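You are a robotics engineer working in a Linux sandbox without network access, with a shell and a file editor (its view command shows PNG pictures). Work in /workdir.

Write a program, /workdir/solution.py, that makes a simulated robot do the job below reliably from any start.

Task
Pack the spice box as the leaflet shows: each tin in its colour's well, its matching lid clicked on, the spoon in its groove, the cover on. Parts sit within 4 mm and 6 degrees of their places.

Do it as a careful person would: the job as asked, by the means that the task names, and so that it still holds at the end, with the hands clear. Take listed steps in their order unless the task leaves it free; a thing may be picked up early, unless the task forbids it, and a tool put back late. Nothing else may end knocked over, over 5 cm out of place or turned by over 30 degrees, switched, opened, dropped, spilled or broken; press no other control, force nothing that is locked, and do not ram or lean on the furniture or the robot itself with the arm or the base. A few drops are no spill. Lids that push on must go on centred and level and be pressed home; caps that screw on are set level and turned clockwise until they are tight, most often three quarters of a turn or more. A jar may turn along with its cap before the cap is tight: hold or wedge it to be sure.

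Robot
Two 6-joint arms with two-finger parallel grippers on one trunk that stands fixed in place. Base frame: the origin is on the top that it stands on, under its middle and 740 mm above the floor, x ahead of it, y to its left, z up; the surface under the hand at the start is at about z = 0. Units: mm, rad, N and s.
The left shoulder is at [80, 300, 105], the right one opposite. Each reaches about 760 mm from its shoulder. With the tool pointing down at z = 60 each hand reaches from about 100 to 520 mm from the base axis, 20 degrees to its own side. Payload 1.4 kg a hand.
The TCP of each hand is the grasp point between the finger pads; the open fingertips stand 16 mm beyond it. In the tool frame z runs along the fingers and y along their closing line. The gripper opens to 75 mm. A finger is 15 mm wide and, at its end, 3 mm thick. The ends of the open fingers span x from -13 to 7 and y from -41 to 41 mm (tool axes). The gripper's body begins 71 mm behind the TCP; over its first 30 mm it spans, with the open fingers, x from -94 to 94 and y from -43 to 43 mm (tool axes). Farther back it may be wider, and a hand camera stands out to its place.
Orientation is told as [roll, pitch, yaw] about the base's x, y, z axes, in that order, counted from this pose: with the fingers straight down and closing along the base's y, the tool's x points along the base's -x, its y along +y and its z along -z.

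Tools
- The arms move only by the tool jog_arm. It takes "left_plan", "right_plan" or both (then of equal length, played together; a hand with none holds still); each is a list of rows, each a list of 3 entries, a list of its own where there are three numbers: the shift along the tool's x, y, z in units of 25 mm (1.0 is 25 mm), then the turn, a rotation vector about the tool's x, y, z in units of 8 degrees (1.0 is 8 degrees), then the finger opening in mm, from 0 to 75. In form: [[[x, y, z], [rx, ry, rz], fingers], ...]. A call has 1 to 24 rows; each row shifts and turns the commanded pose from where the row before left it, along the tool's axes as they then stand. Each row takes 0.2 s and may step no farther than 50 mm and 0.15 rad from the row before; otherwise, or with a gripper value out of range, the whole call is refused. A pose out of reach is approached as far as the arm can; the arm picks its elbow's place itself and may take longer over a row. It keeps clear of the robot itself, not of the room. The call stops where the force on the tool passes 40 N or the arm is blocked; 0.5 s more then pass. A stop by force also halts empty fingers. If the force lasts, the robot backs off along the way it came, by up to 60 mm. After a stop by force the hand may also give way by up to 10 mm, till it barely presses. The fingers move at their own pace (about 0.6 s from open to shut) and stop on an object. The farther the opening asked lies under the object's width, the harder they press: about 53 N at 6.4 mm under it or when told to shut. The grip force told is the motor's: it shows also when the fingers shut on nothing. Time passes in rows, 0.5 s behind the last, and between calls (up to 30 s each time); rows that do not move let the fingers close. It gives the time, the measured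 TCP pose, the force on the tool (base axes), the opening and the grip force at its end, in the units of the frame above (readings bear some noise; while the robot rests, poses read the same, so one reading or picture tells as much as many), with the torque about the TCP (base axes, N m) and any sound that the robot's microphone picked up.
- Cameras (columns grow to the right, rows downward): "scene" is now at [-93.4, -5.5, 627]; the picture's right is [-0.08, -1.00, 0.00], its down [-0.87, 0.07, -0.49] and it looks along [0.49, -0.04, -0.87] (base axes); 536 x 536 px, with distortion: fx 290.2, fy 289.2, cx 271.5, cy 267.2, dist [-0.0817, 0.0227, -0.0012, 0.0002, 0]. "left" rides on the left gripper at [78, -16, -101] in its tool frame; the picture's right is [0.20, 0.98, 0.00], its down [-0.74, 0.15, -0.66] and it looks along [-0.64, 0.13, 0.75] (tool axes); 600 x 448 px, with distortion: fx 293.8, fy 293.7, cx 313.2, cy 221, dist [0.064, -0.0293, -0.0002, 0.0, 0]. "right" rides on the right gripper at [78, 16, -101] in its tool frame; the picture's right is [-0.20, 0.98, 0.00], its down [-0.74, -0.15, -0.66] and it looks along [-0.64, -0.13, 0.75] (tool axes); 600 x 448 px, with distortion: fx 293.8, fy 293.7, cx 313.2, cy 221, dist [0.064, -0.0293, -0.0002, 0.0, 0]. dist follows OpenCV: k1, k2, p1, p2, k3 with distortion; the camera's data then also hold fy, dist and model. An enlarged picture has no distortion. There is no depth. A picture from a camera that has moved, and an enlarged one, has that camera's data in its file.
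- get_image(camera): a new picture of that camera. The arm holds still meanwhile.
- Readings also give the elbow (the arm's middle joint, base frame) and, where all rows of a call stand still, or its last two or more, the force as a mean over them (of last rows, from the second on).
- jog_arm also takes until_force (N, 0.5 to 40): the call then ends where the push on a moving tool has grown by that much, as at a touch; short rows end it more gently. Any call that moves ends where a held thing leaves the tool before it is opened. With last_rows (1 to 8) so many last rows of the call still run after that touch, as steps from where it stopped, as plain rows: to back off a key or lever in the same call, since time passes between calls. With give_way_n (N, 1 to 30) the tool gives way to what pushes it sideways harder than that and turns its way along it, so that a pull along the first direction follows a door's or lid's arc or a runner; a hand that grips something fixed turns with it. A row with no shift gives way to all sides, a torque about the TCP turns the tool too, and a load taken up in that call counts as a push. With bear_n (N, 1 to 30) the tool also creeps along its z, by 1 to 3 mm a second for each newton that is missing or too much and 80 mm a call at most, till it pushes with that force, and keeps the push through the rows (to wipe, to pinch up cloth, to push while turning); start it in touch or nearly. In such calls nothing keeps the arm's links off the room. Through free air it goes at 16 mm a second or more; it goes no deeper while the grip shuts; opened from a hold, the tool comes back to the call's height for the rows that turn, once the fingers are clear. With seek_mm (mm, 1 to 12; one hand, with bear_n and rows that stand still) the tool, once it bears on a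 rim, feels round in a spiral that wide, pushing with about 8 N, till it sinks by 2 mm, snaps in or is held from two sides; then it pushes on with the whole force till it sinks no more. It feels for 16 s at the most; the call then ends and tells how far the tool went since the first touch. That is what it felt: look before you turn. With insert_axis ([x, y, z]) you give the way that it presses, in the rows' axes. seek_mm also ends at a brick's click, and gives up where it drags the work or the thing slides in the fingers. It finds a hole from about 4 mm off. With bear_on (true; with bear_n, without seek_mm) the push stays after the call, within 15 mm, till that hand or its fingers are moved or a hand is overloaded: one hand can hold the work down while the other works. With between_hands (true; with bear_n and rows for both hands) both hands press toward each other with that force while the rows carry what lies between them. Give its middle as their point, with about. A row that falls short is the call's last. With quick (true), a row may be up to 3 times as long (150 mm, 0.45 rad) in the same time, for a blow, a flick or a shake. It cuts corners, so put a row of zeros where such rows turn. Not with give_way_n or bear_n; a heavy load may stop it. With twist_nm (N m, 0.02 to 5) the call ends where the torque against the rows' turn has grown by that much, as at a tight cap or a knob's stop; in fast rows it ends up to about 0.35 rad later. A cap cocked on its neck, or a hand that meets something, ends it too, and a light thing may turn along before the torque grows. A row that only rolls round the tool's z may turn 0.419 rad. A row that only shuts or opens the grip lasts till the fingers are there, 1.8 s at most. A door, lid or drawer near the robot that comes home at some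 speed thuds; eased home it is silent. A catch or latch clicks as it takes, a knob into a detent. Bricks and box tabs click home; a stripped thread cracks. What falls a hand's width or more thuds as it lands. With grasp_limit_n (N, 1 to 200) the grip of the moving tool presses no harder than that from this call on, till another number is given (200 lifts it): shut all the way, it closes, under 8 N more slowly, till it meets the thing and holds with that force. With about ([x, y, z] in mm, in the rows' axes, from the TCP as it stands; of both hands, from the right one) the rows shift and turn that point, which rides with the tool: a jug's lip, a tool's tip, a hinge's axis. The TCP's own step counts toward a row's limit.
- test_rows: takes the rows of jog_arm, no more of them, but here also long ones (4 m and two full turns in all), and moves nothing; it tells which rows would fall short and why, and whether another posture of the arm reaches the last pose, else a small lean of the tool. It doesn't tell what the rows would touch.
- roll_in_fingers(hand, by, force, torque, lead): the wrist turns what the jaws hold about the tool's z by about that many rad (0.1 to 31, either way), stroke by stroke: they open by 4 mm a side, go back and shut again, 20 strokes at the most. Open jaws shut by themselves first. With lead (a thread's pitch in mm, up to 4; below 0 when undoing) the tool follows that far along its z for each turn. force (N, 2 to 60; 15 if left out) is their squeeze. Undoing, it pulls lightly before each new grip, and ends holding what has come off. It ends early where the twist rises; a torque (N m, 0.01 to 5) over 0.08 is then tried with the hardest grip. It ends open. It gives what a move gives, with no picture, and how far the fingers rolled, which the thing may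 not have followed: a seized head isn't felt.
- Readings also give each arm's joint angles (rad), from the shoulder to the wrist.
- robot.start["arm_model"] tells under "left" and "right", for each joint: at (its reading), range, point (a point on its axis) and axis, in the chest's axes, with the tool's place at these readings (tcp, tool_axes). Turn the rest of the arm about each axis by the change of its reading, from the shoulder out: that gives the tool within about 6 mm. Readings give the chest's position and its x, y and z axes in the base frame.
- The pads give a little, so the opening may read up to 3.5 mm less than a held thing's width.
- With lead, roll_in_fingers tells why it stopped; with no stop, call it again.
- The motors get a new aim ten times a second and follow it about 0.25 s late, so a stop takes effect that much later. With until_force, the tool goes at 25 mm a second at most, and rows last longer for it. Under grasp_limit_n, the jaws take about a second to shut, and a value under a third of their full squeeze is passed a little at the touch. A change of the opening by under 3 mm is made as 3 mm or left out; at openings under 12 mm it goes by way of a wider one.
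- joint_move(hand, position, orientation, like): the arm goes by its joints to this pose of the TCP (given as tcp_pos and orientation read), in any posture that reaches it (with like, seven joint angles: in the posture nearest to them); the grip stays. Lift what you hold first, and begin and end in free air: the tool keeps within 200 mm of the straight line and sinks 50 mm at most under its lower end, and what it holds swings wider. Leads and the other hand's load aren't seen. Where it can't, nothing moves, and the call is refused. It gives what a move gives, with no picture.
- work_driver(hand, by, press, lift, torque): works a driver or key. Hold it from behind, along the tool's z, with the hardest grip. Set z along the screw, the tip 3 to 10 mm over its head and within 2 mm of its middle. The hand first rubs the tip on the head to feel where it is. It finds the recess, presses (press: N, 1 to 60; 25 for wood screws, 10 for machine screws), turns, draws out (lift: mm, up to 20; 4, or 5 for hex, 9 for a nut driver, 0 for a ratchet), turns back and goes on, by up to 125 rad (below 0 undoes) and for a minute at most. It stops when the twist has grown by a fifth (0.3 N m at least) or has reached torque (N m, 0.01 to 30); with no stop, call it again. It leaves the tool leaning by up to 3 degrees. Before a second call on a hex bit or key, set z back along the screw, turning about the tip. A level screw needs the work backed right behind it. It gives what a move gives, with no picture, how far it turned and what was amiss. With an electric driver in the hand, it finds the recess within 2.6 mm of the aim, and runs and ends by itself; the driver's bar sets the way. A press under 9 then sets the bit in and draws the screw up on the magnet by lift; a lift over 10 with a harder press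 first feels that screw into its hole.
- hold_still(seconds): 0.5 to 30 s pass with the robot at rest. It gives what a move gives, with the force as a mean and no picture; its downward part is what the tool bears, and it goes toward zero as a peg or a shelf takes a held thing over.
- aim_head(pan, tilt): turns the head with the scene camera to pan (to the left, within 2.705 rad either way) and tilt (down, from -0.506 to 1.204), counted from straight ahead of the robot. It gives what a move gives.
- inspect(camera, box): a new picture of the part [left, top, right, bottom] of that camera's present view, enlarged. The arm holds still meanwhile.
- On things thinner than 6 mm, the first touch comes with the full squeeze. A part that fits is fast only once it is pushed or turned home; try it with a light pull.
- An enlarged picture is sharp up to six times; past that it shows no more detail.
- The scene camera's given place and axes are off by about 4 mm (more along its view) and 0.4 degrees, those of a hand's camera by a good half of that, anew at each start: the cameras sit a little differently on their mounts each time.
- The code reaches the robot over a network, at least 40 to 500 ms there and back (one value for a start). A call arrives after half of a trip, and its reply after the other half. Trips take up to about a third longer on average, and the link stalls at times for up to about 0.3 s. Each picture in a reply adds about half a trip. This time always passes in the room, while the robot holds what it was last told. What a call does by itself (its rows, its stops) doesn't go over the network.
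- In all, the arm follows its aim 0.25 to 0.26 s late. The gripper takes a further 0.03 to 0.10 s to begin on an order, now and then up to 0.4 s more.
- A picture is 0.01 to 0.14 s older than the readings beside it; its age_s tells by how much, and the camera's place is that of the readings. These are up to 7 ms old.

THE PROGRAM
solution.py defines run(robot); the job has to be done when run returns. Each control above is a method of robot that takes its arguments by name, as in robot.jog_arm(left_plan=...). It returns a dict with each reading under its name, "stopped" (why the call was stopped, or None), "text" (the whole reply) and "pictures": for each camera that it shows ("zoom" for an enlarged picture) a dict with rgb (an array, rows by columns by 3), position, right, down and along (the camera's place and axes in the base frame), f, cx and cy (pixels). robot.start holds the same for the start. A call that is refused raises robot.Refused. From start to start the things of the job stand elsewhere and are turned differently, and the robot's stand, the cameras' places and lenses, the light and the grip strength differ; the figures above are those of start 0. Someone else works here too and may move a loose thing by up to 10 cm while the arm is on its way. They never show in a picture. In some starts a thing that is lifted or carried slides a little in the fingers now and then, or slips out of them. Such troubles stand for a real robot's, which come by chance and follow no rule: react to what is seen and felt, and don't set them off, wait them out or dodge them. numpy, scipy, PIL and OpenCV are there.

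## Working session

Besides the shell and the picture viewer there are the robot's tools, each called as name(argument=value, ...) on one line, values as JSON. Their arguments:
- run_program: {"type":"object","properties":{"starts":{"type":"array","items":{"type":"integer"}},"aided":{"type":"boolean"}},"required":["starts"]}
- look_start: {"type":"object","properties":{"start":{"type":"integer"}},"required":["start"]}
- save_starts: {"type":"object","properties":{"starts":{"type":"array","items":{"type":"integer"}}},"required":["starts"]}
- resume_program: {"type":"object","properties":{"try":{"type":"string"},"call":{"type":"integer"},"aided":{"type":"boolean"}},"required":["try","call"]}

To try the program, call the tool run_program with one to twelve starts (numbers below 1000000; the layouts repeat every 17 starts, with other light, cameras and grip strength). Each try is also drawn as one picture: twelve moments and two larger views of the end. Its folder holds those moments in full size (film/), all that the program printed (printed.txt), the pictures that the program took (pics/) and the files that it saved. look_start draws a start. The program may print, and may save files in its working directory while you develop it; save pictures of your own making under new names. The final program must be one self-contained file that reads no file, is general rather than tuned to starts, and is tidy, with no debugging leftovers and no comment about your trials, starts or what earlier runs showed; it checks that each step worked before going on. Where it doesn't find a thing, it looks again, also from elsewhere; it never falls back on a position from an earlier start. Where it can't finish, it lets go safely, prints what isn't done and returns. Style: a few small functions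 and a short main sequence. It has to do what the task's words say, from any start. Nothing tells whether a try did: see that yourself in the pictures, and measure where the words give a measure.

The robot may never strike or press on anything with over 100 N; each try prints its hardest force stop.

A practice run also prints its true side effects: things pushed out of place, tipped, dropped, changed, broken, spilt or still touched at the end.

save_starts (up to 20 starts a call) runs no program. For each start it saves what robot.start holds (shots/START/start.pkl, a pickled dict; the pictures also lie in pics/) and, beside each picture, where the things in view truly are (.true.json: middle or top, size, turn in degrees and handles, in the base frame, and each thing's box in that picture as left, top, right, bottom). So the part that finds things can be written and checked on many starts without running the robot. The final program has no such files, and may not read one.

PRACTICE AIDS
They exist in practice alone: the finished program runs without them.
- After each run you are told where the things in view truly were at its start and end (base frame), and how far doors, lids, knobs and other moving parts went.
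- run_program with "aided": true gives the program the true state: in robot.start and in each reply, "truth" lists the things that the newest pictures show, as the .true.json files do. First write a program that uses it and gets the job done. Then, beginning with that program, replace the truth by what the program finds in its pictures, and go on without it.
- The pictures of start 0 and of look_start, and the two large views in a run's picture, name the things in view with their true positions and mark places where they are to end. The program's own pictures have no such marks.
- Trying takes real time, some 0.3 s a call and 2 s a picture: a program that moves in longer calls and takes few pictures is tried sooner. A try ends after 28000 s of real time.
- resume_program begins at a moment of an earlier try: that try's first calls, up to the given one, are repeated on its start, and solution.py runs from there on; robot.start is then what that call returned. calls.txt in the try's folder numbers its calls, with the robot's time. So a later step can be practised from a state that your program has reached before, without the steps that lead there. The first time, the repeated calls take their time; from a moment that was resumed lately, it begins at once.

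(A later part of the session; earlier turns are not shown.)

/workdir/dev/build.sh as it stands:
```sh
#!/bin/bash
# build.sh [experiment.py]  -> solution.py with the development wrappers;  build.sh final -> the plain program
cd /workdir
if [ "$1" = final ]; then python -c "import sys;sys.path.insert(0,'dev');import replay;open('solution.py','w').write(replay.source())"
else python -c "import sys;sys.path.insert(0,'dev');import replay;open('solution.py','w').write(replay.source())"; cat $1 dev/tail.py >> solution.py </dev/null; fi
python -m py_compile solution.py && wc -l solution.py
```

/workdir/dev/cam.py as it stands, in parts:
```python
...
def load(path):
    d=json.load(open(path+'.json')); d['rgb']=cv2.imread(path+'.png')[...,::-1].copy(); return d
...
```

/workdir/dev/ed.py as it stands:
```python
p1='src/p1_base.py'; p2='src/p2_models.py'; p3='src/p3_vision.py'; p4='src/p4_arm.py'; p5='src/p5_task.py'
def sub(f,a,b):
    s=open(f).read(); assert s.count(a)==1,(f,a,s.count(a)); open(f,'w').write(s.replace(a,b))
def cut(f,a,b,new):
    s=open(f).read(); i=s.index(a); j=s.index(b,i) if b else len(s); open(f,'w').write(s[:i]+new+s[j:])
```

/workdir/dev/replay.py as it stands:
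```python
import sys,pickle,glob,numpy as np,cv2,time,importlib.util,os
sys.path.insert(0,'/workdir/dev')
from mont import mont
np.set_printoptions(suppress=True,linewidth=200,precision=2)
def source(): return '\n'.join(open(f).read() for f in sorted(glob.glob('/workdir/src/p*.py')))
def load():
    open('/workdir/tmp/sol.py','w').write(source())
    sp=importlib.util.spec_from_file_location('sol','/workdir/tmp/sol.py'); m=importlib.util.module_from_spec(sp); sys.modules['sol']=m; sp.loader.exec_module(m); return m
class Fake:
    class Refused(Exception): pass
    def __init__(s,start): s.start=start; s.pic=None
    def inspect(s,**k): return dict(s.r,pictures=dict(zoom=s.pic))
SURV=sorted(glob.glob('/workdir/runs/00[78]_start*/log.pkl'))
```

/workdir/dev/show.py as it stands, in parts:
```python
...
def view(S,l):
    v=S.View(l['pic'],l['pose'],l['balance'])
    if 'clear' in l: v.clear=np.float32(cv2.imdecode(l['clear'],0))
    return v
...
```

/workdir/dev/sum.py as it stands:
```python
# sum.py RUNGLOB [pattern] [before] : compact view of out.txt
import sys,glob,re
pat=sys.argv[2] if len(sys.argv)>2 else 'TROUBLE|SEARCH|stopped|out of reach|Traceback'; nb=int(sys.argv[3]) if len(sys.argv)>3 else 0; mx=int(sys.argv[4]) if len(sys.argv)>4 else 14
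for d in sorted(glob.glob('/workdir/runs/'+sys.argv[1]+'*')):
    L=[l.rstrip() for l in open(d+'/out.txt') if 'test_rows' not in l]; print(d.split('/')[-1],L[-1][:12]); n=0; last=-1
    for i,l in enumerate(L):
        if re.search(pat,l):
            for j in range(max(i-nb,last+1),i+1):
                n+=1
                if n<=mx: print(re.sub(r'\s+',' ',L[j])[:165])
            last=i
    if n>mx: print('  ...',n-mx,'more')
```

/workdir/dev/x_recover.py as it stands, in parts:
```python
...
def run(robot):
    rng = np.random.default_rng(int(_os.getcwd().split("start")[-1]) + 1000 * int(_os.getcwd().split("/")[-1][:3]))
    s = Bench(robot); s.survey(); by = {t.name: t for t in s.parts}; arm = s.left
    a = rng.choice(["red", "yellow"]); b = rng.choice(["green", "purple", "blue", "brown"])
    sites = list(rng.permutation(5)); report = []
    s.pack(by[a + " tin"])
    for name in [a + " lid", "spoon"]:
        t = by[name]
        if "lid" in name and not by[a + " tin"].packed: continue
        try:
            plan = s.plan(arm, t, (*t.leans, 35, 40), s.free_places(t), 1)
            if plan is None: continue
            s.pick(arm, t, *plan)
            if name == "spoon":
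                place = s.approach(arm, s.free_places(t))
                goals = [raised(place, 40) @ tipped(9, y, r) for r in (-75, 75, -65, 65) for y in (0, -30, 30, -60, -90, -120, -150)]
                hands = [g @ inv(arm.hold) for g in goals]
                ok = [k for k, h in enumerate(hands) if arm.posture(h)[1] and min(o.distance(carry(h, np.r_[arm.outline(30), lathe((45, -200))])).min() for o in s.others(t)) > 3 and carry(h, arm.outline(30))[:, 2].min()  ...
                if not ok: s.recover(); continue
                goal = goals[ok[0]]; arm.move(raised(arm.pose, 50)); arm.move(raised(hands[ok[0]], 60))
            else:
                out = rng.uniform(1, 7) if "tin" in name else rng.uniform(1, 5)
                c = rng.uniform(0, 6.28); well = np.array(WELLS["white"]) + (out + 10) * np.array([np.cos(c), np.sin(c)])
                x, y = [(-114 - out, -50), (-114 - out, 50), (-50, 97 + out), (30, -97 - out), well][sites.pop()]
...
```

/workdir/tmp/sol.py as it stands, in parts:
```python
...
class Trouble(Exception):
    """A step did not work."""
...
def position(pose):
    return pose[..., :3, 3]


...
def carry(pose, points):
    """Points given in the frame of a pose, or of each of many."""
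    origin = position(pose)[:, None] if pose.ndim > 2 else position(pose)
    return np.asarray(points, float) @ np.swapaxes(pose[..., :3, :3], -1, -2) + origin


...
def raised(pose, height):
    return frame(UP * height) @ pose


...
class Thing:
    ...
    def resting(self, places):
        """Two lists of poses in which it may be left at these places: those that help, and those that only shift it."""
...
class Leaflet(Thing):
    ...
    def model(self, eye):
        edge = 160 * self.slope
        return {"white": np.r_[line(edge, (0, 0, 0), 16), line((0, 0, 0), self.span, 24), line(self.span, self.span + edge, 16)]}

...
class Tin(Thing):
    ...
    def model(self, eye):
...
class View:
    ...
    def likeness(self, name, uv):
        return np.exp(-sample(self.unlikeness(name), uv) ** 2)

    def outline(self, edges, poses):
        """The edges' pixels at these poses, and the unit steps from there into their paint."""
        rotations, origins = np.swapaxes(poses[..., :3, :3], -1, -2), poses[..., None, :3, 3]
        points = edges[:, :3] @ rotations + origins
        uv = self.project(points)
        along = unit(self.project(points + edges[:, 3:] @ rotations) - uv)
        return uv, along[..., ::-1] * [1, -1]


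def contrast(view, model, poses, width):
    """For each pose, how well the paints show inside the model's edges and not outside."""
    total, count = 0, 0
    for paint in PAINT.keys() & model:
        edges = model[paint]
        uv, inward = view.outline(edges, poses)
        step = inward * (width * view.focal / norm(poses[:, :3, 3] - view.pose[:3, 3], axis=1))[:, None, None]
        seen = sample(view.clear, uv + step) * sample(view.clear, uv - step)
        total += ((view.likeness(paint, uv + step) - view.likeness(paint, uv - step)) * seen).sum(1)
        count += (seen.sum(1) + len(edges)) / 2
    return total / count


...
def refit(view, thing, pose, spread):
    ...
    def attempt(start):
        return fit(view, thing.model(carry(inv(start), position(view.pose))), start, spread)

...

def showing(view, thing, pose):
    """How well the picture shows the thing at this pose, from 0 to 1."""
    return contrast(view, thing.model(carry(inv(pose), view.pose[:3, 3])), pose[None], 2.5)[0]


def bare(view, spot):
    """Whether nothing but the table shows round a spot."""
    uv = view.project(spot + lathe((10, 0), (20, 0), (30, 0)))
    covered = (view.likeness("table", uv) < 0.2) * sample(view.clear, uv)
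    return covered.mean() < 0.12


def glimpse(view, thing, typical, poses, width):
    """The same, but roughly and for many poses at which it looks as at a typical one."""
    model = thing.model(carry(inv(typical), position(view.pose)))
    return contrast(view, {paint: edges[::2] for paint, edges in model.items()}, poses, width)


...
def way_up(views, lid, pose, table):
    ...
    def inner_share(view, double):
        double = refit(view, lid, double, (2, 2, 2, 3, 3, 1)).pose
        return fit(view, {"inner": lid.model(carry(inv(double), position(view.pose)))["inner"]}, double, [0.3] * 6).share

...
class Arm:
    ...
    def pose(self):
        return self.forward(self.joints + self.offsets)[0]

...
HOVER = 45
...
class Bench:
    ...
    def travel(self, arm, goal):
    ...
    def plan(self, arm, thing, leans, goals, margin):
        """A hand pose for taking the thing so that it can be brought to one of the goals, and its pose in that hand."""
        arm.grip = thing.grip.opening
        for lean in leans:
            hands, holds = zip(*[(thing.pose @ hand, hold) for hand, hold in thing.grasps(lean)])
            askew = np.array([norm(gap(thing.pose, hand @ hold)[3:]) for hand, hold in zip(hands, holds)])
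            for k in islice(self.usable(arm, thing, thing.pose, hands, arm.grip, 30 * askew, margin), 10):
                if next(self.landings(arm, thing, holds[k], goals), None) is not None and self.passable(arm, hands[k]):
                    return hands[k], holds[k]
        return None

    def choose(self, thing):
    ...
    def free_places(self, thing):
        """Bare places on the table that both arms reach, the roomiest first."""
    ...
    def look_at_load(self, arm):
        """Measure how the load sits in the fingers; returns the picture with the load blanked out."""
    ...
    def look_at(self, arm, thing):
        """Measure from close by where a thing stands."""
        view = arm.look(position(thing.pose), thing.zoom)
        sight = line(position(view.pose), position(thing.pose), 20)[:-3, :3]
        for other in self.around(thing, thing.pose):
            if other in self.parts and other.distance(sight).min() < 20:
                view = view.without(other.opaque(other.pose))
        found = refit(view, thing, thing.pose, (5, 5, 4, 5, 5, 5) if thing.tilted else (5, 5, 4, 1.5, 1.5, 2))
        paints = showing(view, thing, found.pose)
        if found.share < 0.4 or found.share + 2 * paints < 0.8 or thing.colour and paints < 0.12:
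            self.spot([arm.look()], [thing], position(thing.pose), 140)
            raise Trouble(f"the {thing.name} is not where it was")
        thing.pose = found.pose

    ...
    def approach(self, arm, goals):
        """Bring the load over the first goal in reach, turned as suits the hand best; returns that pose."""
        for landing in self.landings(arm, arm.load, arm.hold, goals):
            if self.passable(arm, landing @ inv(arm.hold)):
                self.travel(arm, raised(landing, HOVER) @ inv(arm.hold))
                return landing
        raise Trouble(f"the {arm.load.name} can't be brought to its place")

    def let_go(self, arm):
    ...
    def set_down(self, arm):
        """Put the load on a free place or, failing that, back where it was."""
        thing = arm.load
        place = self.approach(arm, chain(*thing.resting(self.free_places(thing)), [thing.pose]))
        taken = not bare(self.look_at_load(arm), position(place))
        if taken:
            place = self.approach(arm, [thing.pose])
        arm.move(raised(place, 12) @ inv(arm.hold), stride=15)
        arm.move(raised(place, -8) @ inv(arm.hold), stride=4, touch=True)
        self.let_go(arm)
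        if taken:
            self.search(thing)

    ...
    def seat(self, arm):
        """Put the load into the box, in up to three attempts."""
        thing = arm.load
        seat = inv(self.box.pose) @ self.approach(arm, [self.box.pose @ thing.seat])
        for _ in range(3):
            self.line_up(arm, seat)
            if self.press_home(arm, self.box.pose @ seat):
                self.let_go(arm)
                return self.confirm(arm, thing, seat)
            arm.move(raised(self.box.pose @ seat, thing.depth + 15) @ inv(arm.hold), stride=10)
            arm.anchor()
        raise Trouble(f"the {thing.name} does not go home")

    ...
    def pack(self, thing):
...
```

```bash
cd /workdir && cat > tmp/e4.py <<'E'
import sys; sys.path.insert(0,'dev')
from ed import *
sub(p3,'''def contrast(view, model, poses, width):
    """For each pose, how well the paints show inside the model's edges and not outside."""''','''def contrast(view, model, poses, width, outside=1):
    """For each pose, how well the paints show inside the model's edges, less this share of what shows outside."""''')
sub(p3,"(view.likeness(paint, uv + step) - view.likeness(paint, uv - step))","(view.likeness(paint, uv + step) - outside * view.likeness(paint, uv - step))")
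sub(p3,'''def showing(view, thing, pose):
    """How well the picture shows the thing at this pose, from 0 to 1."""
    return contrast(view, thing.model(carry(inv(pose), view.pose[:3, 3])), pose[None], 2.5)[0]
''','''def showing(view, thing, pose, outside=1):
    """How well the picture shows the thing at this pose, from 0 to 1."""
    return contrast(view, view.model(thing, pose), pose[None], 2.5, outside)[0]


def recognised(view, thing, found, kin):
    """Whether a fit is good, and the colour there is not rather that of another of its kin."""
    score = showing(view, thing, found.pose)
    if found.share < 0.4 or found.share + 2 * score < 0.8:
        return False
    return score > 0.35 or 2 * showing(view, thing, found.pose, 0) > max(showing(view, other, found.pose, 0) for other in kin)
''')
sub(p3,'''    def outline(self, edges, poses):''','''    def model(self, thing, pose):
        return thing.model(carry(inv(pose), position(self.pose)))

    def outline(self, edges, poses):''')
sub(p3,"thing.model(carry(inv(start), position(view.pose)))","view.model(thing, start)")
sub(p3,'''    model = thing.model(carry(inv(typical), position(view.pose)))
    return contrast(view, {paint: edges[::2] for paint, edges in model.items()}, poses, width)''','''    return contrast(view, {paint: edges[::2] for paint, edges in view.model(thing, typical).items()}, poses, width)''')
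sub(p3,'lid.model(carry(inv(double), position(view.pose)))["inner"]','view.model(lid, double)["inner"]')
sub(p5,'''        paints = showing(view, thing, found.pose)
        if found.share < 0.4 or found.share + 2 * paints < 0.8 or thing.colour and paints < 0.12:
''','''        if not recognised(view, thing, found, [part for part in self.parts if type(part) is type(thing)]):
''')
sub(p5,'''returns that pose."""''','''returns that pose, if any."""''')
sub(p5,'''        raise Trouble(f"the {arm.load.name} can't be brought to its place")
''','''        return None
''')
sub(p5,'''        place = self.approach(arm, chain(*thing.resting(self.free_places(thing)), [thing.pose]))
        taken = not bare(self.look_at_load(arm), position(place))
        if taken:
            place = self.approach(arm, [thing.pose])
''','''        place = self.approach(arm, chain(*thing.resting(self.free_places(thing))))
        taken = place is None or not (bare(self.look_at_load(arm), position(place)) or thing.tilted)
        if taken:
            place = thing.pose
            self.travel(arm, raised(place, HOVER) @ inv(arm.hold))
''')
sub(p5,'''        seat = inv(self.box.pose) @ self.approach(arm, [self.box.pose @ thing.seat])
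''','''        landing = self.approach(arm, [self.box.pose @ thing.seat])
        if landing is None:
            raise Trouble(f"the {thing.name} can't be brought to its seat as it is held")
        seat = inv(self.box.pose) @ landing
''')
f='dev/x_recover.py'
sub(f,'s.pack(by[a + " tin"])\n    for name in [a + " lid", "spoon"]:','for name in ["spoon", "spoon"]:')
sub(f,'        t = by[name]\n','        t = by[name]\n        if t.pose is None: continue\n        if t.packed: t.packed = False; s.box.contents.remove(t)\n')
sub(f,'(-75, 75, -65, 65)','(-85, 85, -75, 75, -65, 65)')
E
python tmp/e4.py; dev/build.sh dev/x_recover.py
```

```text
1433 solution.py
```

run_program(starts=[100,101,105,110])

```text
start 100: the program ran to its end; ended at 632 s after 353 calls; force stops 0; side effects: none; picture: runs/029_start100/film.png
truly, at the start (base frame, mm): spice box middle [393.0, 93.0, 14.0], turned -95.0 degrees; yellow turmeric tin middle [367.0, 268.0, 20.0], turned -86.0 degrees; black pepper tin middle [347.0, -381.0, 20.0], turned -55.0 degrees; red chilli tin middle [427.0, 390.0, 20.0], turned -115.0 degrees; green fennel tin middle [262.0, 279.0, 20.0], turned -102.0 degrees; white salt tin middle [442.0, -379.0, 20.0], turned -90.0 degrees; brown cumin tin middle [347.0, 377.0, 20.0], turned -77.0 degrees; orange sambar tin middle [226.0, -369.0, 20.0], turned -115.0 degrees; purple mustard tin middle [447.0, 259.0, 20.0], turned -86.0 degrees; blue dal tin middle [157.0, 239.0, 20.0], turned -83.0 degrees; spice spoon middle [609.0, 182.0, 10.0], turned -61.0 degrees; spice box cover middle [395.0, -219.0, 40.0], turned -88.0 degrees; yellow tin lid middle [195.0, 166.0, 12.0], turned 5.0 degrees; black tin lid middle [494.0, -63.0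, 12.0], turned -6.0 degrees; red tin lid middle [525.0, 277.0, 12.0], turned 0.0 degrees; white tin lid middle [519.0, 355.0, 12.0], turned -4.0 degrees
truly, at the end (base frame, mm): spice box middle [394.0, 93.0, 14.0], turned -95.0 degrees; yellow turmeric tin middle [367.0, 268.0, 20.0], turned -86.0 degrees; black pepper tin middle [347.0, -381.0, 20.0], turned -55.0 degrees; red chilli tin middle [427.0, 390.0, 20.0], turned -115.0 degrees; green fennel tin middle [262.0, 279.0, 20.0], turned -102.0 degrees; white salt tin middle [442.0, -379.0, 20.0], turned -90.0 degrees; brown cumin tin middle [347.0, 377.0, 20.0], turned -77.0 degrees; orange sambar tin middle [226.0, -369.0, 20.0], turned -115.0 degrees; purple mustard tin middle [447.0, 259.0, 20.0], turned -86.0 degrees; blue dal tin middle [157.0, 239.0, 20.0], turned -83.0 degrees; spice spoon middle [303.0, 98.0, 30.0], turned -95.0 degrees; spice box cover middle [395.0, -219.0, 40.0], turned -88.0 degrees; black tin lid middle [494.0, -63.0, 12.0], turned -6.0 degrees; red tin lid middle [525.0, 277.0, 12.0], turned 0.0 degrees; green tin lid middle [129.0, -101.0, 12.0], turned 38.0 degrees; white tin lid middle [519.0, 355.0, 12.0], turned -4.0 degrees
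spoon:True/1 spoon:True/3

start 101: the program ran to its end; ended at 936 s after 504 calls; force stops 0; side effects: none; picture: runs/029_start101/film.png
truly, at the start (base frame, mm): spice box middle [404.0, 126.0, 14.0], turned -89.0 degrees; yellow turmeric tin middle [370.0, 286.0, 20.0], turned -86.0 degrees; black pepper tin middle [354.0, -402.0, 20.0], turned -90.0 degrees; red chilli tin middle [439.0, 357.0, 20.0], turned -91.0 degrees; green fennel tin middle [275.0, 287.0, 20.0], turned -102.0 degrees; white salt tin middle [433.0, -397.0, 20.0], turned -85.0 degrees; brown cumin tin middle [352.0, 396.0, 20.0], turned -83.0 degrees; orange sambar tin middle [285.0, -402.0, 20.0], turned -71.0 degrees; purple mustard tin middle [444.0, 290.0, 20.0], turned -92.0 degrees; blue dal tin middle [278.0, 385.0, 20.0], turned -90.0 degrees; spice box cover middle [390.0, -250.0, 40.0], turned -88.0 degrees; yellow tin lid middle [222.0, 173.0, 12.0], turned 31.0 degrees; black tin lid middle [450.0, -57.0, 12.0], turned 14.0 degrees; red tin lid middle [511.0, 281.0, 12.0], turned -6.0 degrees; green tin lid middle [128.0, -105.0, 12.0], turned -16.0 degrees; white tin lid middle [520.0, 350.0, 12.0], turned 2.0 degrees
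truly, at the end (base frame, mm): spice box middle [405.0, 126.0, 14.0], turned -89.0 degrees; yellow turmeric tin middle [370.0, 286.0, 20.0], turned -86.0 degrees; black pepper tin middle [354.0, -402.0, 20.0], turned -90.0 degrees; red chilli tin middle [439.0, 357.0, 20.0], turned -91.0 degrees; green fennel tin middle [274.0, 286.0, 20.0], turned -101.0 degrees; white salt tin middle [433.0, -397.0, 20.0], turned -85.0 degrees; brown cumin tin middle [352.0, 396.0, 20.0], turned -83.0 degrees; orange sambar tin middle [285.0, -405.0, 20.0], turned -75.0 degrees; purple mustard tin middle [444.0, 290.0, 20.0], turned -92.0 degrees; blue dal tin middle [278.0, 385.0, 20.0], turned -90.0 degrees; spice spoon middle [276.0, -157.0, 10.0], turned 26.0 degrees; spice box cover middle [403.0, -270.0, 40.0], turned -84.0 degrees; black tin lid middle [450.0, -57.0, 12.0], turned 14.0 degrees; red tin lid middle [511.0, 281.0, 12.0], turned -6.0 degrees; green tin lid middle [128.0, -105.0, 12.0], turned -16.0 degrees; white tin lid middle [520.0, 350.0, 12.0], turned 2.0 degrees
spoon:False/7

start 105: the program ran to its end; ended at 1124 s after 524 calls; force stops 0; side effects: none; picture: runs/029_start105/film.png
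truly, at the start (base frame, mm): spice box middle [396.0, 108.0, 14.0], turned -89.0 degrees; yellow turmeric tin middle [347.0, 273.0, 20.0], turned -90.0 degrees; black pepper tin middle [340.0, -391.0, 20.0], turned -85.0 degrees; red chilli tin middle [442.0, 385.0, 20.0], turned -114.0 degrees; green fennel tin middle [228.0, 280.0, 20.0], turned -110.0 degrees; white salt tin middle [407.0, -388.0, 20.0], turned -93.0 degrees; brown cumin tin middle [359.0, 370.0, 20.0], turned -103.0 degrees; orange sambar tin middle [218.0, -366.0, 20.0], turned -99.0 degrees; purple mustard tin middle [442.0, 290.0, 20.0], turned -76.0 degrees; blue dal tin middle [241.0, 380.0, 20.0], turned -99.0 degrees; spice spoon middle [560.0, 170.0, 10.0], turned -76.0 degrees; spice box cover middle [399.0, -238.0, 40.0], turned -88.0 degrees; yellow tin lid middle [184.0, 207.0, 12.0], turned 12.0 degrees; black tin lid middle [491.0, -72.0, 12.0], turned 22.0 degrees; red tin lid middle [512.0, 273.0, 12.0], turned 0.0 degrees; green tin lid middle [102.0, -107.0, 12.0], turned 34.0 degrees
truly, at the end (base frame, mm): spice box middle [396.0, 108.0, 14.0], turned -89.0 degrees; yellow turmeric tin middle [347.0, 273.0, 20.0], turned -90.0 degrees; black pepper tin middle [340.0, -391.0, 20.0], turned -85.0 degrees; red chilli tin middle [442.0, 385.0, 20.0], turned -114.0 degrees; green fennel tin middle [228.0, 280.0, 20.0], turned -110.0 degrees; white salt tin middle [407.0, -388.0, 20.0], turned -93.0 degrees; brown cumin tin middle [359.0, 370.0, 20.0], turned -103.0 degrees; orange sambar tin middle [218.0, -366.0, 20.0], turned -99.0 degrees; purple mustard tin middle [442.0, 290.0, 20.0], turned -76.0 degrees; blue dal tin middle [241.0, 380.0, 20.0], turned -99.0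 degrees; spice spoon middle [305.0, 107.0, 30.0], turned -88.0 degrees; spice box cover middle [399.0, -238.0, 40.0], turned -88.0 degrees; black tin lid middle [491.0, -72.0, 12.0], turned 22.0 degrees; red tin lid middle [512.0, 273.0, 12.0], turned 0.0 degrees; green tin lid middle [102.0, -107.0, 12.0], turned 34.0 degrees; white tin lid middle [522.0, 379.0, 12.0], turned 0.0 degrees
spoon:True/5 spoon:True/2

start 110: the program ran to its end; ended at 473 s after 257 calls; force stops 0; side effects: none; picture: runs/029_start110/film.png
truly, at the start (base frame, mm): spice box middle [397.0, 106.0, 14.0], turned -87.0 degrees; yellow turmeric tin middle [339.0, 268.0, 20.0], turned -105.0 degrees; black pepper tin middle [354.0, -400.0, 20.0], turned -95.0 degrees; red chilli tin middle [432.0, 345.0, 20.0], turned -109.0 degrees; green fennel tin middle [264.0, 266.0, 20.0], turned -123.0 degrees; white salt tin middle [433.0, -402.0, 20.0], turned -90.0 degrees; brown cumin tin middle [346.0, 398.0, 20.0], turned -107.0 degrees; orange sambar tin middle [178.0, -276.0, 20.0], turned -73.0 degrees; purple mustard tin middle [428.0, 274.0, 20.0], turned -107.0 degrees; blue dal tin middle [262.0, 357.0, 20.0], turned -84.0 degrees; spice spoon middle [570.0, 166.0, 10.0], turned -82.0 degrees; spice box cover middle [405.0, -250.0, 40.0], turned -93.0 degrees; yellow tin lid middle [223.0, 174.0, 12.0], turned 8.0 degrees; black tin lid middle [432.0, -56.0, 12.0], turned 31.0 degrees; red tin lid middle [524.0, 270.0, 12.0], turned -3.0 degrees; green tin lid middle [132.0, -114.0, 12.0], turned 8.0 degrees
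truly, at the end (base frame, mm): spice box middle [398.0, 106.0, 14.0], turned -87.0 degrees; yellow turmeric tin middle [339.0, 268.0, 20.0], turned -105.0 degrees; black pepper tin middle [354.0, -400.0, 20.0], turned -95.0 degrees; red chilli tin middle [432.0, 345.0, 20.0], turned -109.0 degrees; green fennel tin middle [264.0, 266.0, 20.0], turned -123.0 degrees; white salt tin middle [433.0, -402.0, 20.0], turned -90.0 degrees; brown cumin tin middle [346.0, 398.0, 20.0], turned -107.0 degrees; orange sambar tin middle [178.0, -276.0, 20.0], turned -73.0 degrees; purple mustard tin middle [428.0, 274.0, 20.0], turned -107.0 degrees; blue dal tin middle [262.0, 357.0, 20.0], turned -84.0 degrees; spice spoon middle [308.0, 101.0, 30.0], turned -83.0 degrees; spice box cover middle [405.0, -250.0, 40.0], turned -93.0 degrees; black tin lid middle [432.0, -56.0, 12.0], turned 31.0 degrees; red tin lid middle [524.0, 270.0, 12.0], turned -3.0 degrees; green tin lid middle [132.0, -114.0, 12.0], turned 8.0 degrees; white tin lid middle [523.0, 355.0, 12.0], turned 5.0 degrees
spoon:True/2 spoon:True/1
```

```bash
cd /workdir && python dev/sum.py 029 'DROPPED|TROUBLE|anywhere|  pick |let_go yaw|stopped|Traceback' 0 40 | sed 's/in box.*\] F/F/; s/ spoon//' | cut -c1-110
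```

```text
029_start100  631.7 #353 
 93.7 #43 pick left [604.1 188. 11.5] yaw -61 lean 37 roll -3
 120.0 #70 DROPPED [243.8 -67.8 45.7]
 183.3 #111 anywhere mid [244.4 -92.2 8.1] axis [-0. 0. 1.] tilt 1 views 25-43
 214.8 #113 pick left [236.6 -93.9 22.9] yaw 34 lean 36 roll -13
 237.7 #131 let_go yaw -95 lean 38 roll 0 F [-0.3, -0.2, 0.7]
 241.1 #136 pick left [289.7 105.7 44.5] yaw -94 lean 35 roll 0
 263.5 #163 DROPPED [243.8 -67.8 45.7]
 327.1 #204 anywhere mid [229.5 -64.6 9.6] axis [ 0.6 -0.7 -0.4] tilt 113 views 56-74
 358.6 #206 pick left [236. -64.2 23. ] yaw 40 lean -24 roll 14
 384.1 #222 let_go yaw 28 lean 40 roll -78 F [0.7, 3.4, 4.5]
 450.4 #266 anywhere mid [241.2 -62.5 9.4] axis [-0.8 0.5 -0.2] tilt 102 views 80-98
 450.4 #267 pick right [241.2 -57.2 23.3] yaw 53 lean -20 roll -13
 502.1 #283 let_go yaw -74 lean 41 roll 73 F [-0.7, -0.8, 1.7]
 572.7 #328 anywhere mid [241.3 -66.5 9.4] axis [ 0. -0. 1.] tilt 2 views 104-122
 604.1 #330 pick left [241.3 -59.2 24.6] yaw -84 lean 34 roll -2
 622.6 #348 let_go yaw -94 lean 35 roll -1 F [-0.1, 0.2, 1.1]
029_start101  935.8 #504 
 92.2 #43 pick left [609.5 148.5 8.7] yaw -76 lean 39 roll 8
 119.7 #72 DROPPED [239.8 -88.7 43.5]
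 181.1 #113 anywhere mid [ 250.3 -133.6 5.7] axis [-0. -0. 1.] tilt 2 views 25-43
 212.5 #115 pick left [ 242. -134. 20.3] yaw 19 lean 38 roll -11
 225.1 #125 TROUBLE the can't be brought to its seat as it is held
 231.8 #129 let_go yaw 20 lean 30 roll 1 F [-2.6, 0.1, 9.8]
 296.0 #173 anywhere mid [ 248.5 -136.3 6.3] axis [-0. 0. 1.] tilt 1 views 48-66
 327.4 #175 pick left [ 240.3 -135.9 20.9] yaw 18 lean 37 roll -13
 376.2 #220 TROUBLE the does not go home
 385.8 #224 let_go yaw 22 lean -2 roll -19 F [-1.3, 2.4, 10.8]
 449.8 #268 anywhere mid [ 252.3 -140.7 6.9] axis [-0. -0. 1.] tilt 2 views 83-101
 481.1 #270 pick left [ 243.1 -138.1 20.3] yaw 17 lean 42 roll -24
 529.6 #314 TROUBLE the does not go home
 539.7 #318 let_go yaw 30 lean 47 roll -9 F [-0.7, 2.0, 4.6]
 604.5 #362 anywhere mid [ 266. -174.1 8.5] axis [-0. 0. 1.] tilt 0 views 118-136
 604.5 #362 TROUBLE the is out of both hands' reach
 696.5 #404 anywhere mid [ 265.2 -174.3 9.4] axis [0. 0. 1.] tilt 0 views 137-155
 696.5 #404 TROUBLE the is out of both hands' reach
 788.0 #446 anywhere mid [ 262.7 -329.3 55.5] axis [0.9 0.1 0.3] tilt 72 views 156-174
 788.0 #447 pick right [ 257.7 -322.4 67.4] yaw 69 lean -27 roll -31
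 828.6 #455 TROUBLE the is not in the fingers
 892.4 #497 anywhere mid [495.7 124.9 26.8] axis [0.1 0. 1. ] tilt 4 views 178-196
 923.8 #499 pick left [497.2 132.5 41.7] yaw -92 lean 36 roll -4
 927.9 #502 TROUBLE the is not where it was
029_start105 1123.9 #524 
 107.0 #43 pick left [552.5 183.9 17.3] yaw -75 lean 34 roll -1
 142.5 #73 DROPPED [200.3 -48.7 45.4]
 218.2 #114 anywhere mid [192.6 -66.8 10.2] axis [-0.1 -1. -0.1] tilt 98 views 25-43
 218.2 #115 pick right [200.8 -67.9 22.3] yaw 29 lean -34 roll 21
 274.7 #131 let_go yaw 75 lean 29 roll -47 F [-1.9, -0.4, 3.7]
 357.7 #176 anywhere mid [223. -43.1 11.6] axis [1. 0.1 0. ] tilt 89 views 49-67
 357.7 #177 pick right [223.7 -50. 24.6] yaw 98 lean 32 roll -1
 412.0 #191 let_go yaw 2 lean 35 roll 0 F [-2.8, -2.1, 13.5]
 494.8 #236 anywhere mid [202.6 -72.3 8. ] axis [ 0. -1. -0.1] tilt 96 views 73-91
 494.8 #237 pick right [210.1 -72.9 20.6] yaw 46 lean -25 roll 26
 536.4 #245 TROUBLE the is not in the fingers
 614.8 #287 anywhere mid [193.7 -59.1 10.6] axis [ 0.3 -0.9 0.1] tilt 85 views 95-113
 647.0 #289 pick left [199.6 -58. 24.2] yaw 20 lean -26 roll 5
 674.6 #305 let_go yaw -34 lean 40 roll -62 F [0.2, 0.9, 2.7]
 754.3 #349 anywhere mid [196.4 -50.6 7.8] axis [-0.1 0. 1. ] tilt 4 views 119-137
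 786.4 #351 pick left [188.1 -51.3 22.5] yaw 12 lean 38 roll -4
 815.9 #370 let_go yaw -89 lean 39 roll 1 F [0.2, 0.0, 0.7]
 820.0 #375 pick left [297.2 113.5 43.1] yaw -88 lean 35 roll 0
 852.0 #403 DROPPED [200.3 -68.7 45.4]
 928.5 #444 anywhere mid [192.6 -68.5 11.8] axis [ 0. -0. 1.] tilt 1 views 150-168
 960.6 #446 pick left [185.9 -71.7 27. ] yaw 22 lean 35 roll 1
 978.0 #457 > jog_arm {} {'stopped': 'stopped in row 7 (left hand): the held thing left the tool; the commande
 978.0 #457 TROUBLE the is not in the fingers
1053.7 #499 anywhere mid [222.3 -43.2 9.4] axis [0. 0. 1.] tilt 1 views 173-191
1085.8 #501 pick left [215. -44.1 24.6] yaw 8 lean 35 roll -1
1113.4 #519 let_go yaw -87 lean 35 roll -2 F [-0.4, 0.8, 1.1]
029_start110  473.2 #257 
 104.7 #43 pick left [555.5 170.3 16.6] yaw -82 lean 35 roll -3
 139.7 #72 DROPPED [220.4 -68.7 44.4]
 213.2 #113 anywhere mid [224.7 -72.5 4. ] axis [0. 0. 1.] tilt 1 views 25-43
 245.2 #115 pick left [217.4 -73.4 19.2] yaw 9 lean 35 roll -1
 271.8 #133 let_go yaw -87 lean 36 roll -1 F [0.7, -0.5, 0.3]
 276.0 #137 TROUBLE the does not lie in its seat
 276.0 #138 pick left [288. 104.5 44.6] yaw -86 lean 36 roll -2
 296.5 #156 let_go yaw -87 lean 36 roll -1 F [0.2, 0.7, 0.1]
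 300.5 #161 pick left [286.1 102.9 44.1] yaw -87 lean 35 roll 0
 330.0 #189 DROPPED [220.4 -68.7 44.4]
 403.2 #230 anywhere mid [222.7 -67.9 6. ] axis [-0.1 0. 1. ] tilt 4 views 64-82
 435.2 #232 pick left [214.4 -67.5 20.6] yaw 1 lean 38 roll -2
 462.9 #252 let_go yaw -84 lean 39 roll -1 F [0.4, -0.5, 1.4]
```

```bash
cd /workdir && cat > dev/f.sh <<'E'
#!/bin/bash
# f.sh RUN FROM TO : log lines between two times
awk -v a=$2 -v b=$3 '$1>=a && $1<=b' /workdir/runs/$1/out.txt | grep -v test_rows | sed 's/  */ /g' | cut -c1-${4:-150}
E
chmod +x dev/f.sh; dev/f.sh 029_start101 212.5 232; echo; dev/f.sh 029_start101 327.5 356 | grep -E 'fit look|press'; echo;  dev/f.sh 029_start110 268 276;  echo; dev/f.sh 029_start110 456 470
```

```text
 212.5 #114 move r travel [ 300. -310. 200.] err [ 0.3 -1.2 0.3] [-0.1 -0.1 -0.1] F [0.5, 0.2, 0.1] w 75.00
 212.5 #115 pick left spoon [ 242. -134. 20.3] yaw 19 lean 38 roll -11
 218.3 #116 move l travel [ 242. -134. 65.3] err [-0.1 -1.2 4.2] [-0.3 -0.2 -0.2] F [0.2, 1.9, 0.2] w 34.20
 218.3 #117 fit look_at spoon v44 0.58/108 sc0.63 d [ 2. 4.8 -1.7] [ 0. 0.7 -1. ] at [ 252.6 -128.6 -5. ]
 219.9 #118 move l pick [ 243.4 -125.3 43.5] err [ 1.2 -0.3 -5.6] [0.5 0.2 0.2] F [0.1, -1.7, 0.3] w 34.20
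 219.9 #119 fit look_at spoon v45 0.53/101 sc0.53 d [0.3 0.2 3. ] [2.8 2. 0.7] at [ 252.9 -128.4 -1.9]
 221.6 #120 move l pick [ 244.9 -129.6 21.6] err [-0.8 -0.5 1.4] [-0.2 -0. -0.3] F [0.1, 0.7, 0.4] w 34.20
 221.6 #121 fit look_at spoon v46 0.54/102 sc0.34 d [1.6 1.2 0.4] [ 0.1 0.8 -1.1] at [ 254.5 -127.2 -1.6]
 223.0 #122 move l pick [ 246.6 -128.3 21.9] err [-0.5 -0.8 -1.2] [-0.2 0.1 -0.1] F [0.4, -3.0, 0.0] w 34.10
 225.1 #124 move l pick [ 247.1 -128.8 45.3] err [ 1.4 -1. -0.7] [-0.1 -0.1 0. ] F [0.2, 0.0, -1.6] w 11.00
 225.1 #125 fit look_at_load spoon v47 0.47/63 sc0.38 d [-0.6 5. 10.5] [ 4.9 -5.2 2. ] at [ 257.4 -126.6 31.8]
 225.1 #125 seat spoon
 225.1 #125 TROUBLE the spoon can't be brought to its seat as it is held
 226.7 #126 move l recover [ 248.5 -129.3 69.3] err [ 0.1 -0.4 -0.2] [-0.4 -0.2 -0.1] F [0.1, 0.0, -1.1] w 11.00
 226.7 #126 set_down spoon
 228.7 #127 move l travel [ 249.1 -132.6 57. ] err [1.3 1.9 3. ] [ 0.2 -0.3 -0.3] F [-1.5, 1.9, -1.1] w 11.00
 230.0 #128 move l set_down [ 249.1 -132.6 24. ] err [-0.6 1.9 2.7] [ 0.5 -0. -0. ] F [0.6, -1.0, 4.4] w 11.00
 231.8 #129 move l set_down [ 249.1 -132.6 4. ] err [-2.7 1.6 14.5] [ 0.4 -0.9 -0.7] F [-2.6, 0.1, 9.8] w 11.00
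 231.8 #129 let_go yaw 20 lean 30 roll 1 in box [237.1 -52.3 -13.6] F [-2.6, 0.1, 9.8]

 333.4 #177 fit look_at spoon v67 0.60/112 sc0.59 d [ 4.5 5.3 -3.4] [ 0.7 -0.4 0.2] at [ 253.2 -131. -6.1]
 335.1 #179 fit look_at spoon v68 0.49/91 sc0.57 d [-8.2 -1.8 7.9] [ 0.2 3.7 -0.2] at [ 245. -132.8 1.8]
 336.6 #181 fit look_at spoon v69 0.51/97 sc0.46 d [-1.6 -0.7 -0.6] [-2. -0.6 -0.6] at [ 243.4 -133.5 1.2]
 340.2 #185 fit look_at_load spoon v70 0.47/70 sc0.39 d [7.7 1.5 2.9] [ 2.3 -1. -2.7] at [ 252.5 -134.7 29.1]
 346.3 #188 fit look_at_load spoon v71 0.43/63 sc0.35 d [-0.7 3.9 3.5] [-1.7 -1.7 -0.9] at [309.1 114.4 64.7]
 348.2 #190 fit look_at_load spoon v72 0.42/64 sc0.30 d [ 1. -6.9 -0.5] [-6.9 -3.8 -2.8] at [311.6 104.6 41.9]
 349.9 #192 fit look_at_load spoon v73 0.41/60 sc0.25 d [-1.2 7.4 2.9] [0.8 1.2 1.8] at [308.1 117.4 35.7]
 351.4 #194 fit look_at_load spoon v74 0.42/62 sc0.28 d [0.2 1.7 2.2] [-3.8 -4.7 -0.1] at [309.8 110.3 36.4]
 353.0 #195 press_home from [ 0.9 0.2 21.5 -0.5 -0.4 0.3]
 355.0 #196 move l press_home [314. 114.5 30.2] err [-2. 4.1 11.8] [0.5 0.1 0.3] F [0.1, 1.3, 11.2] w 11.00
 355.8 #197 move l press_home [312. 118.6 42. ] err [0.1 0.4 0.5] [0. 0. 0.1] F [0.9, -0.5, 2.1] w 11.00

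 268.0 #130 move l line_up [284.4 105.9 55.3] err [-0.1 1.2 0.9] [ 0. -0.1 0. ] F [-0.7, 0.7, -0.2] w 11.20
 268.0 #131 fit look_at_load spoon v50 0.87/132 sc0.15 d [-0.4 0.1 -0. ] [-0. -0.1 -0.1] at [284.2 99.5 34.3]
 268.0 #131 fit sight_box box v50 0.95/182 sc0.07 d [0.2 0.7 0.1] [-0.4 0.8 0. ] at [376.5 103.1 -1.7]
 268.0 #131 press_home from [-0.7 0.8 14.8 0.1 -0.1 -0.1]
 270.8 #132 move l press_home [284.6 106.5 38.3] err [ 1.8 -1.9 2.9] [-0.1 0. 0.1] F [0.6, -0.7, 0.6] w 10.90
 271.8 #133 move l press_home [286.4 104.6 41.1] err [ 0.7 -0.2 0.4] [-0.1 -0.1 -0. ] F [0.7, -0.5, 0.3] w 10.90
 271.8 #133 let_go yaw -87 lean 36 roll -1 in box [2.4 2.4 0.4] F [0.7, -0.5, 0.3]
 272.9 #134 move l let_go [287.1 104.3 41.6] err [0.4 0.5 0. ] [-0. 0. 0.1] F [0.6, -0.1, 0.4] w 10.90
 276.0 #136 move l let_go [287.3 104.8 86.8] err [1.4 1.6 2. ] [-0. -0.3 -0. ] F [-0.2, 0.5, -0.6] w 17.00
 276.0 #137 fit confirm spoon v51 0.94/170 sc0.14 d [ 3. -2. 1.] [-0.2 0.5 0.2] at [287.9 96.8 20.5]
 276.0 #137 fit confirm box v51 0.99/222 sc0.27 d [ 0.5 -0.6 0.8] [ 0. 0.1 -0.1] at [377. 102.5 -0.9]
 276.0 #137 TROUBLE the spoon does not lie in its seat
 276.0 #137 == advance spoon [287.9 96.8 20.5]
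 276.0 #138 pick left spoon [288. 104.5 44.6] yaw -86 lean 36 roll -2

 457.2 #247 move l line_up [284.8 107.1 55.8] err [-0.7 2.9 0.5] [0.1 0.2 0.2] F [0.0, -0.2, -0.5] w 11.20
 457.2 #248 fit look_at_load spoon v89 0.81/129 sc0.12 d [-0.2 -0.1 -0.3] [ 0.2 -0.3 0.1] at [284.3 101.3 33.7]
 457.2 #248 fit sight_box box v89 0.95/188 sc0.06 d [-0.5 -0.7 -0.1] [-0.4 0.8 -0.2] at [376.4 102.1 -1.9]
 459.1 #249 move l line_up [284.4 106.6 54.9] err [ 1.4 -0.1 0.3] [-0.2 0.1 0. ] F [-0.4, 1.4, -0.1] w 11.20
 459.1 #250 fit look_at_load spoon v90 0.72/120 sc0.10 d [-1.4 -0.8 0. ] [-0.2 -0.2 -2.4] at [284.8 97.1 32.9]
 459.1 #250 fit sight_box box v90 0.94/181 sc0.03 d [-0. -1.1 0.3] [-0.4 0.8 -0.1] at [376.3 101. -1.5]
 459.1 #250 press_home from [ 0.1 0.1 13.1 -0.3 -0.1 -2.2]
 461.8 #251 move l press_home [285.6 105.8 39.1] err [0.9 0. 2.8] [-0.1 0.3 0.6] F [0.7, 1.0, 3.1] w 10.90
 462.9 #252 move l press_home [286.6 105.8 41.9] err [0.4 0.3 0.4] [ 0. -0. 0.1] F [0.4, -0.5, 1.4] w 10.90
 462.9 #252 let_go yaw -84 lean 39 roll -1 in box [-0.2 1.3 0.3] F [0.4, -0.5, 1.4]
 464.0 #253 move l let_go [287. 106.1 42.3] err [-0.1 0. -0.1] [ 0. -0. 0.] F [0.5, 0.0, 0.0] w 10.90
 467.1 #255 move l let_go [286.2 106.7 87. ] err [-0. 0.3 0.3] [-0.1 -0.1 0.1] F [-0.9, -0.5, -0.9] w 17.00
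 467.1 #256 fit confirm spoon v91 0.94/169 sc0.12 d [2.9 1.2 0.6] [-0.1 0.2 4.1] at [287.6 98.2 20.4]
 467.1 #256 fit confirm box v91 0.99/238 sc0.25 d [1.1 1.4 0.5] [0.1 0.1 0.2] at [377.5 102.4 -1. ]
```

```bash
cd /workdir && python dev/show.py 029_start101 45 47 t340 t350 029_start110 t276 t467
```

```text
(no output)
```

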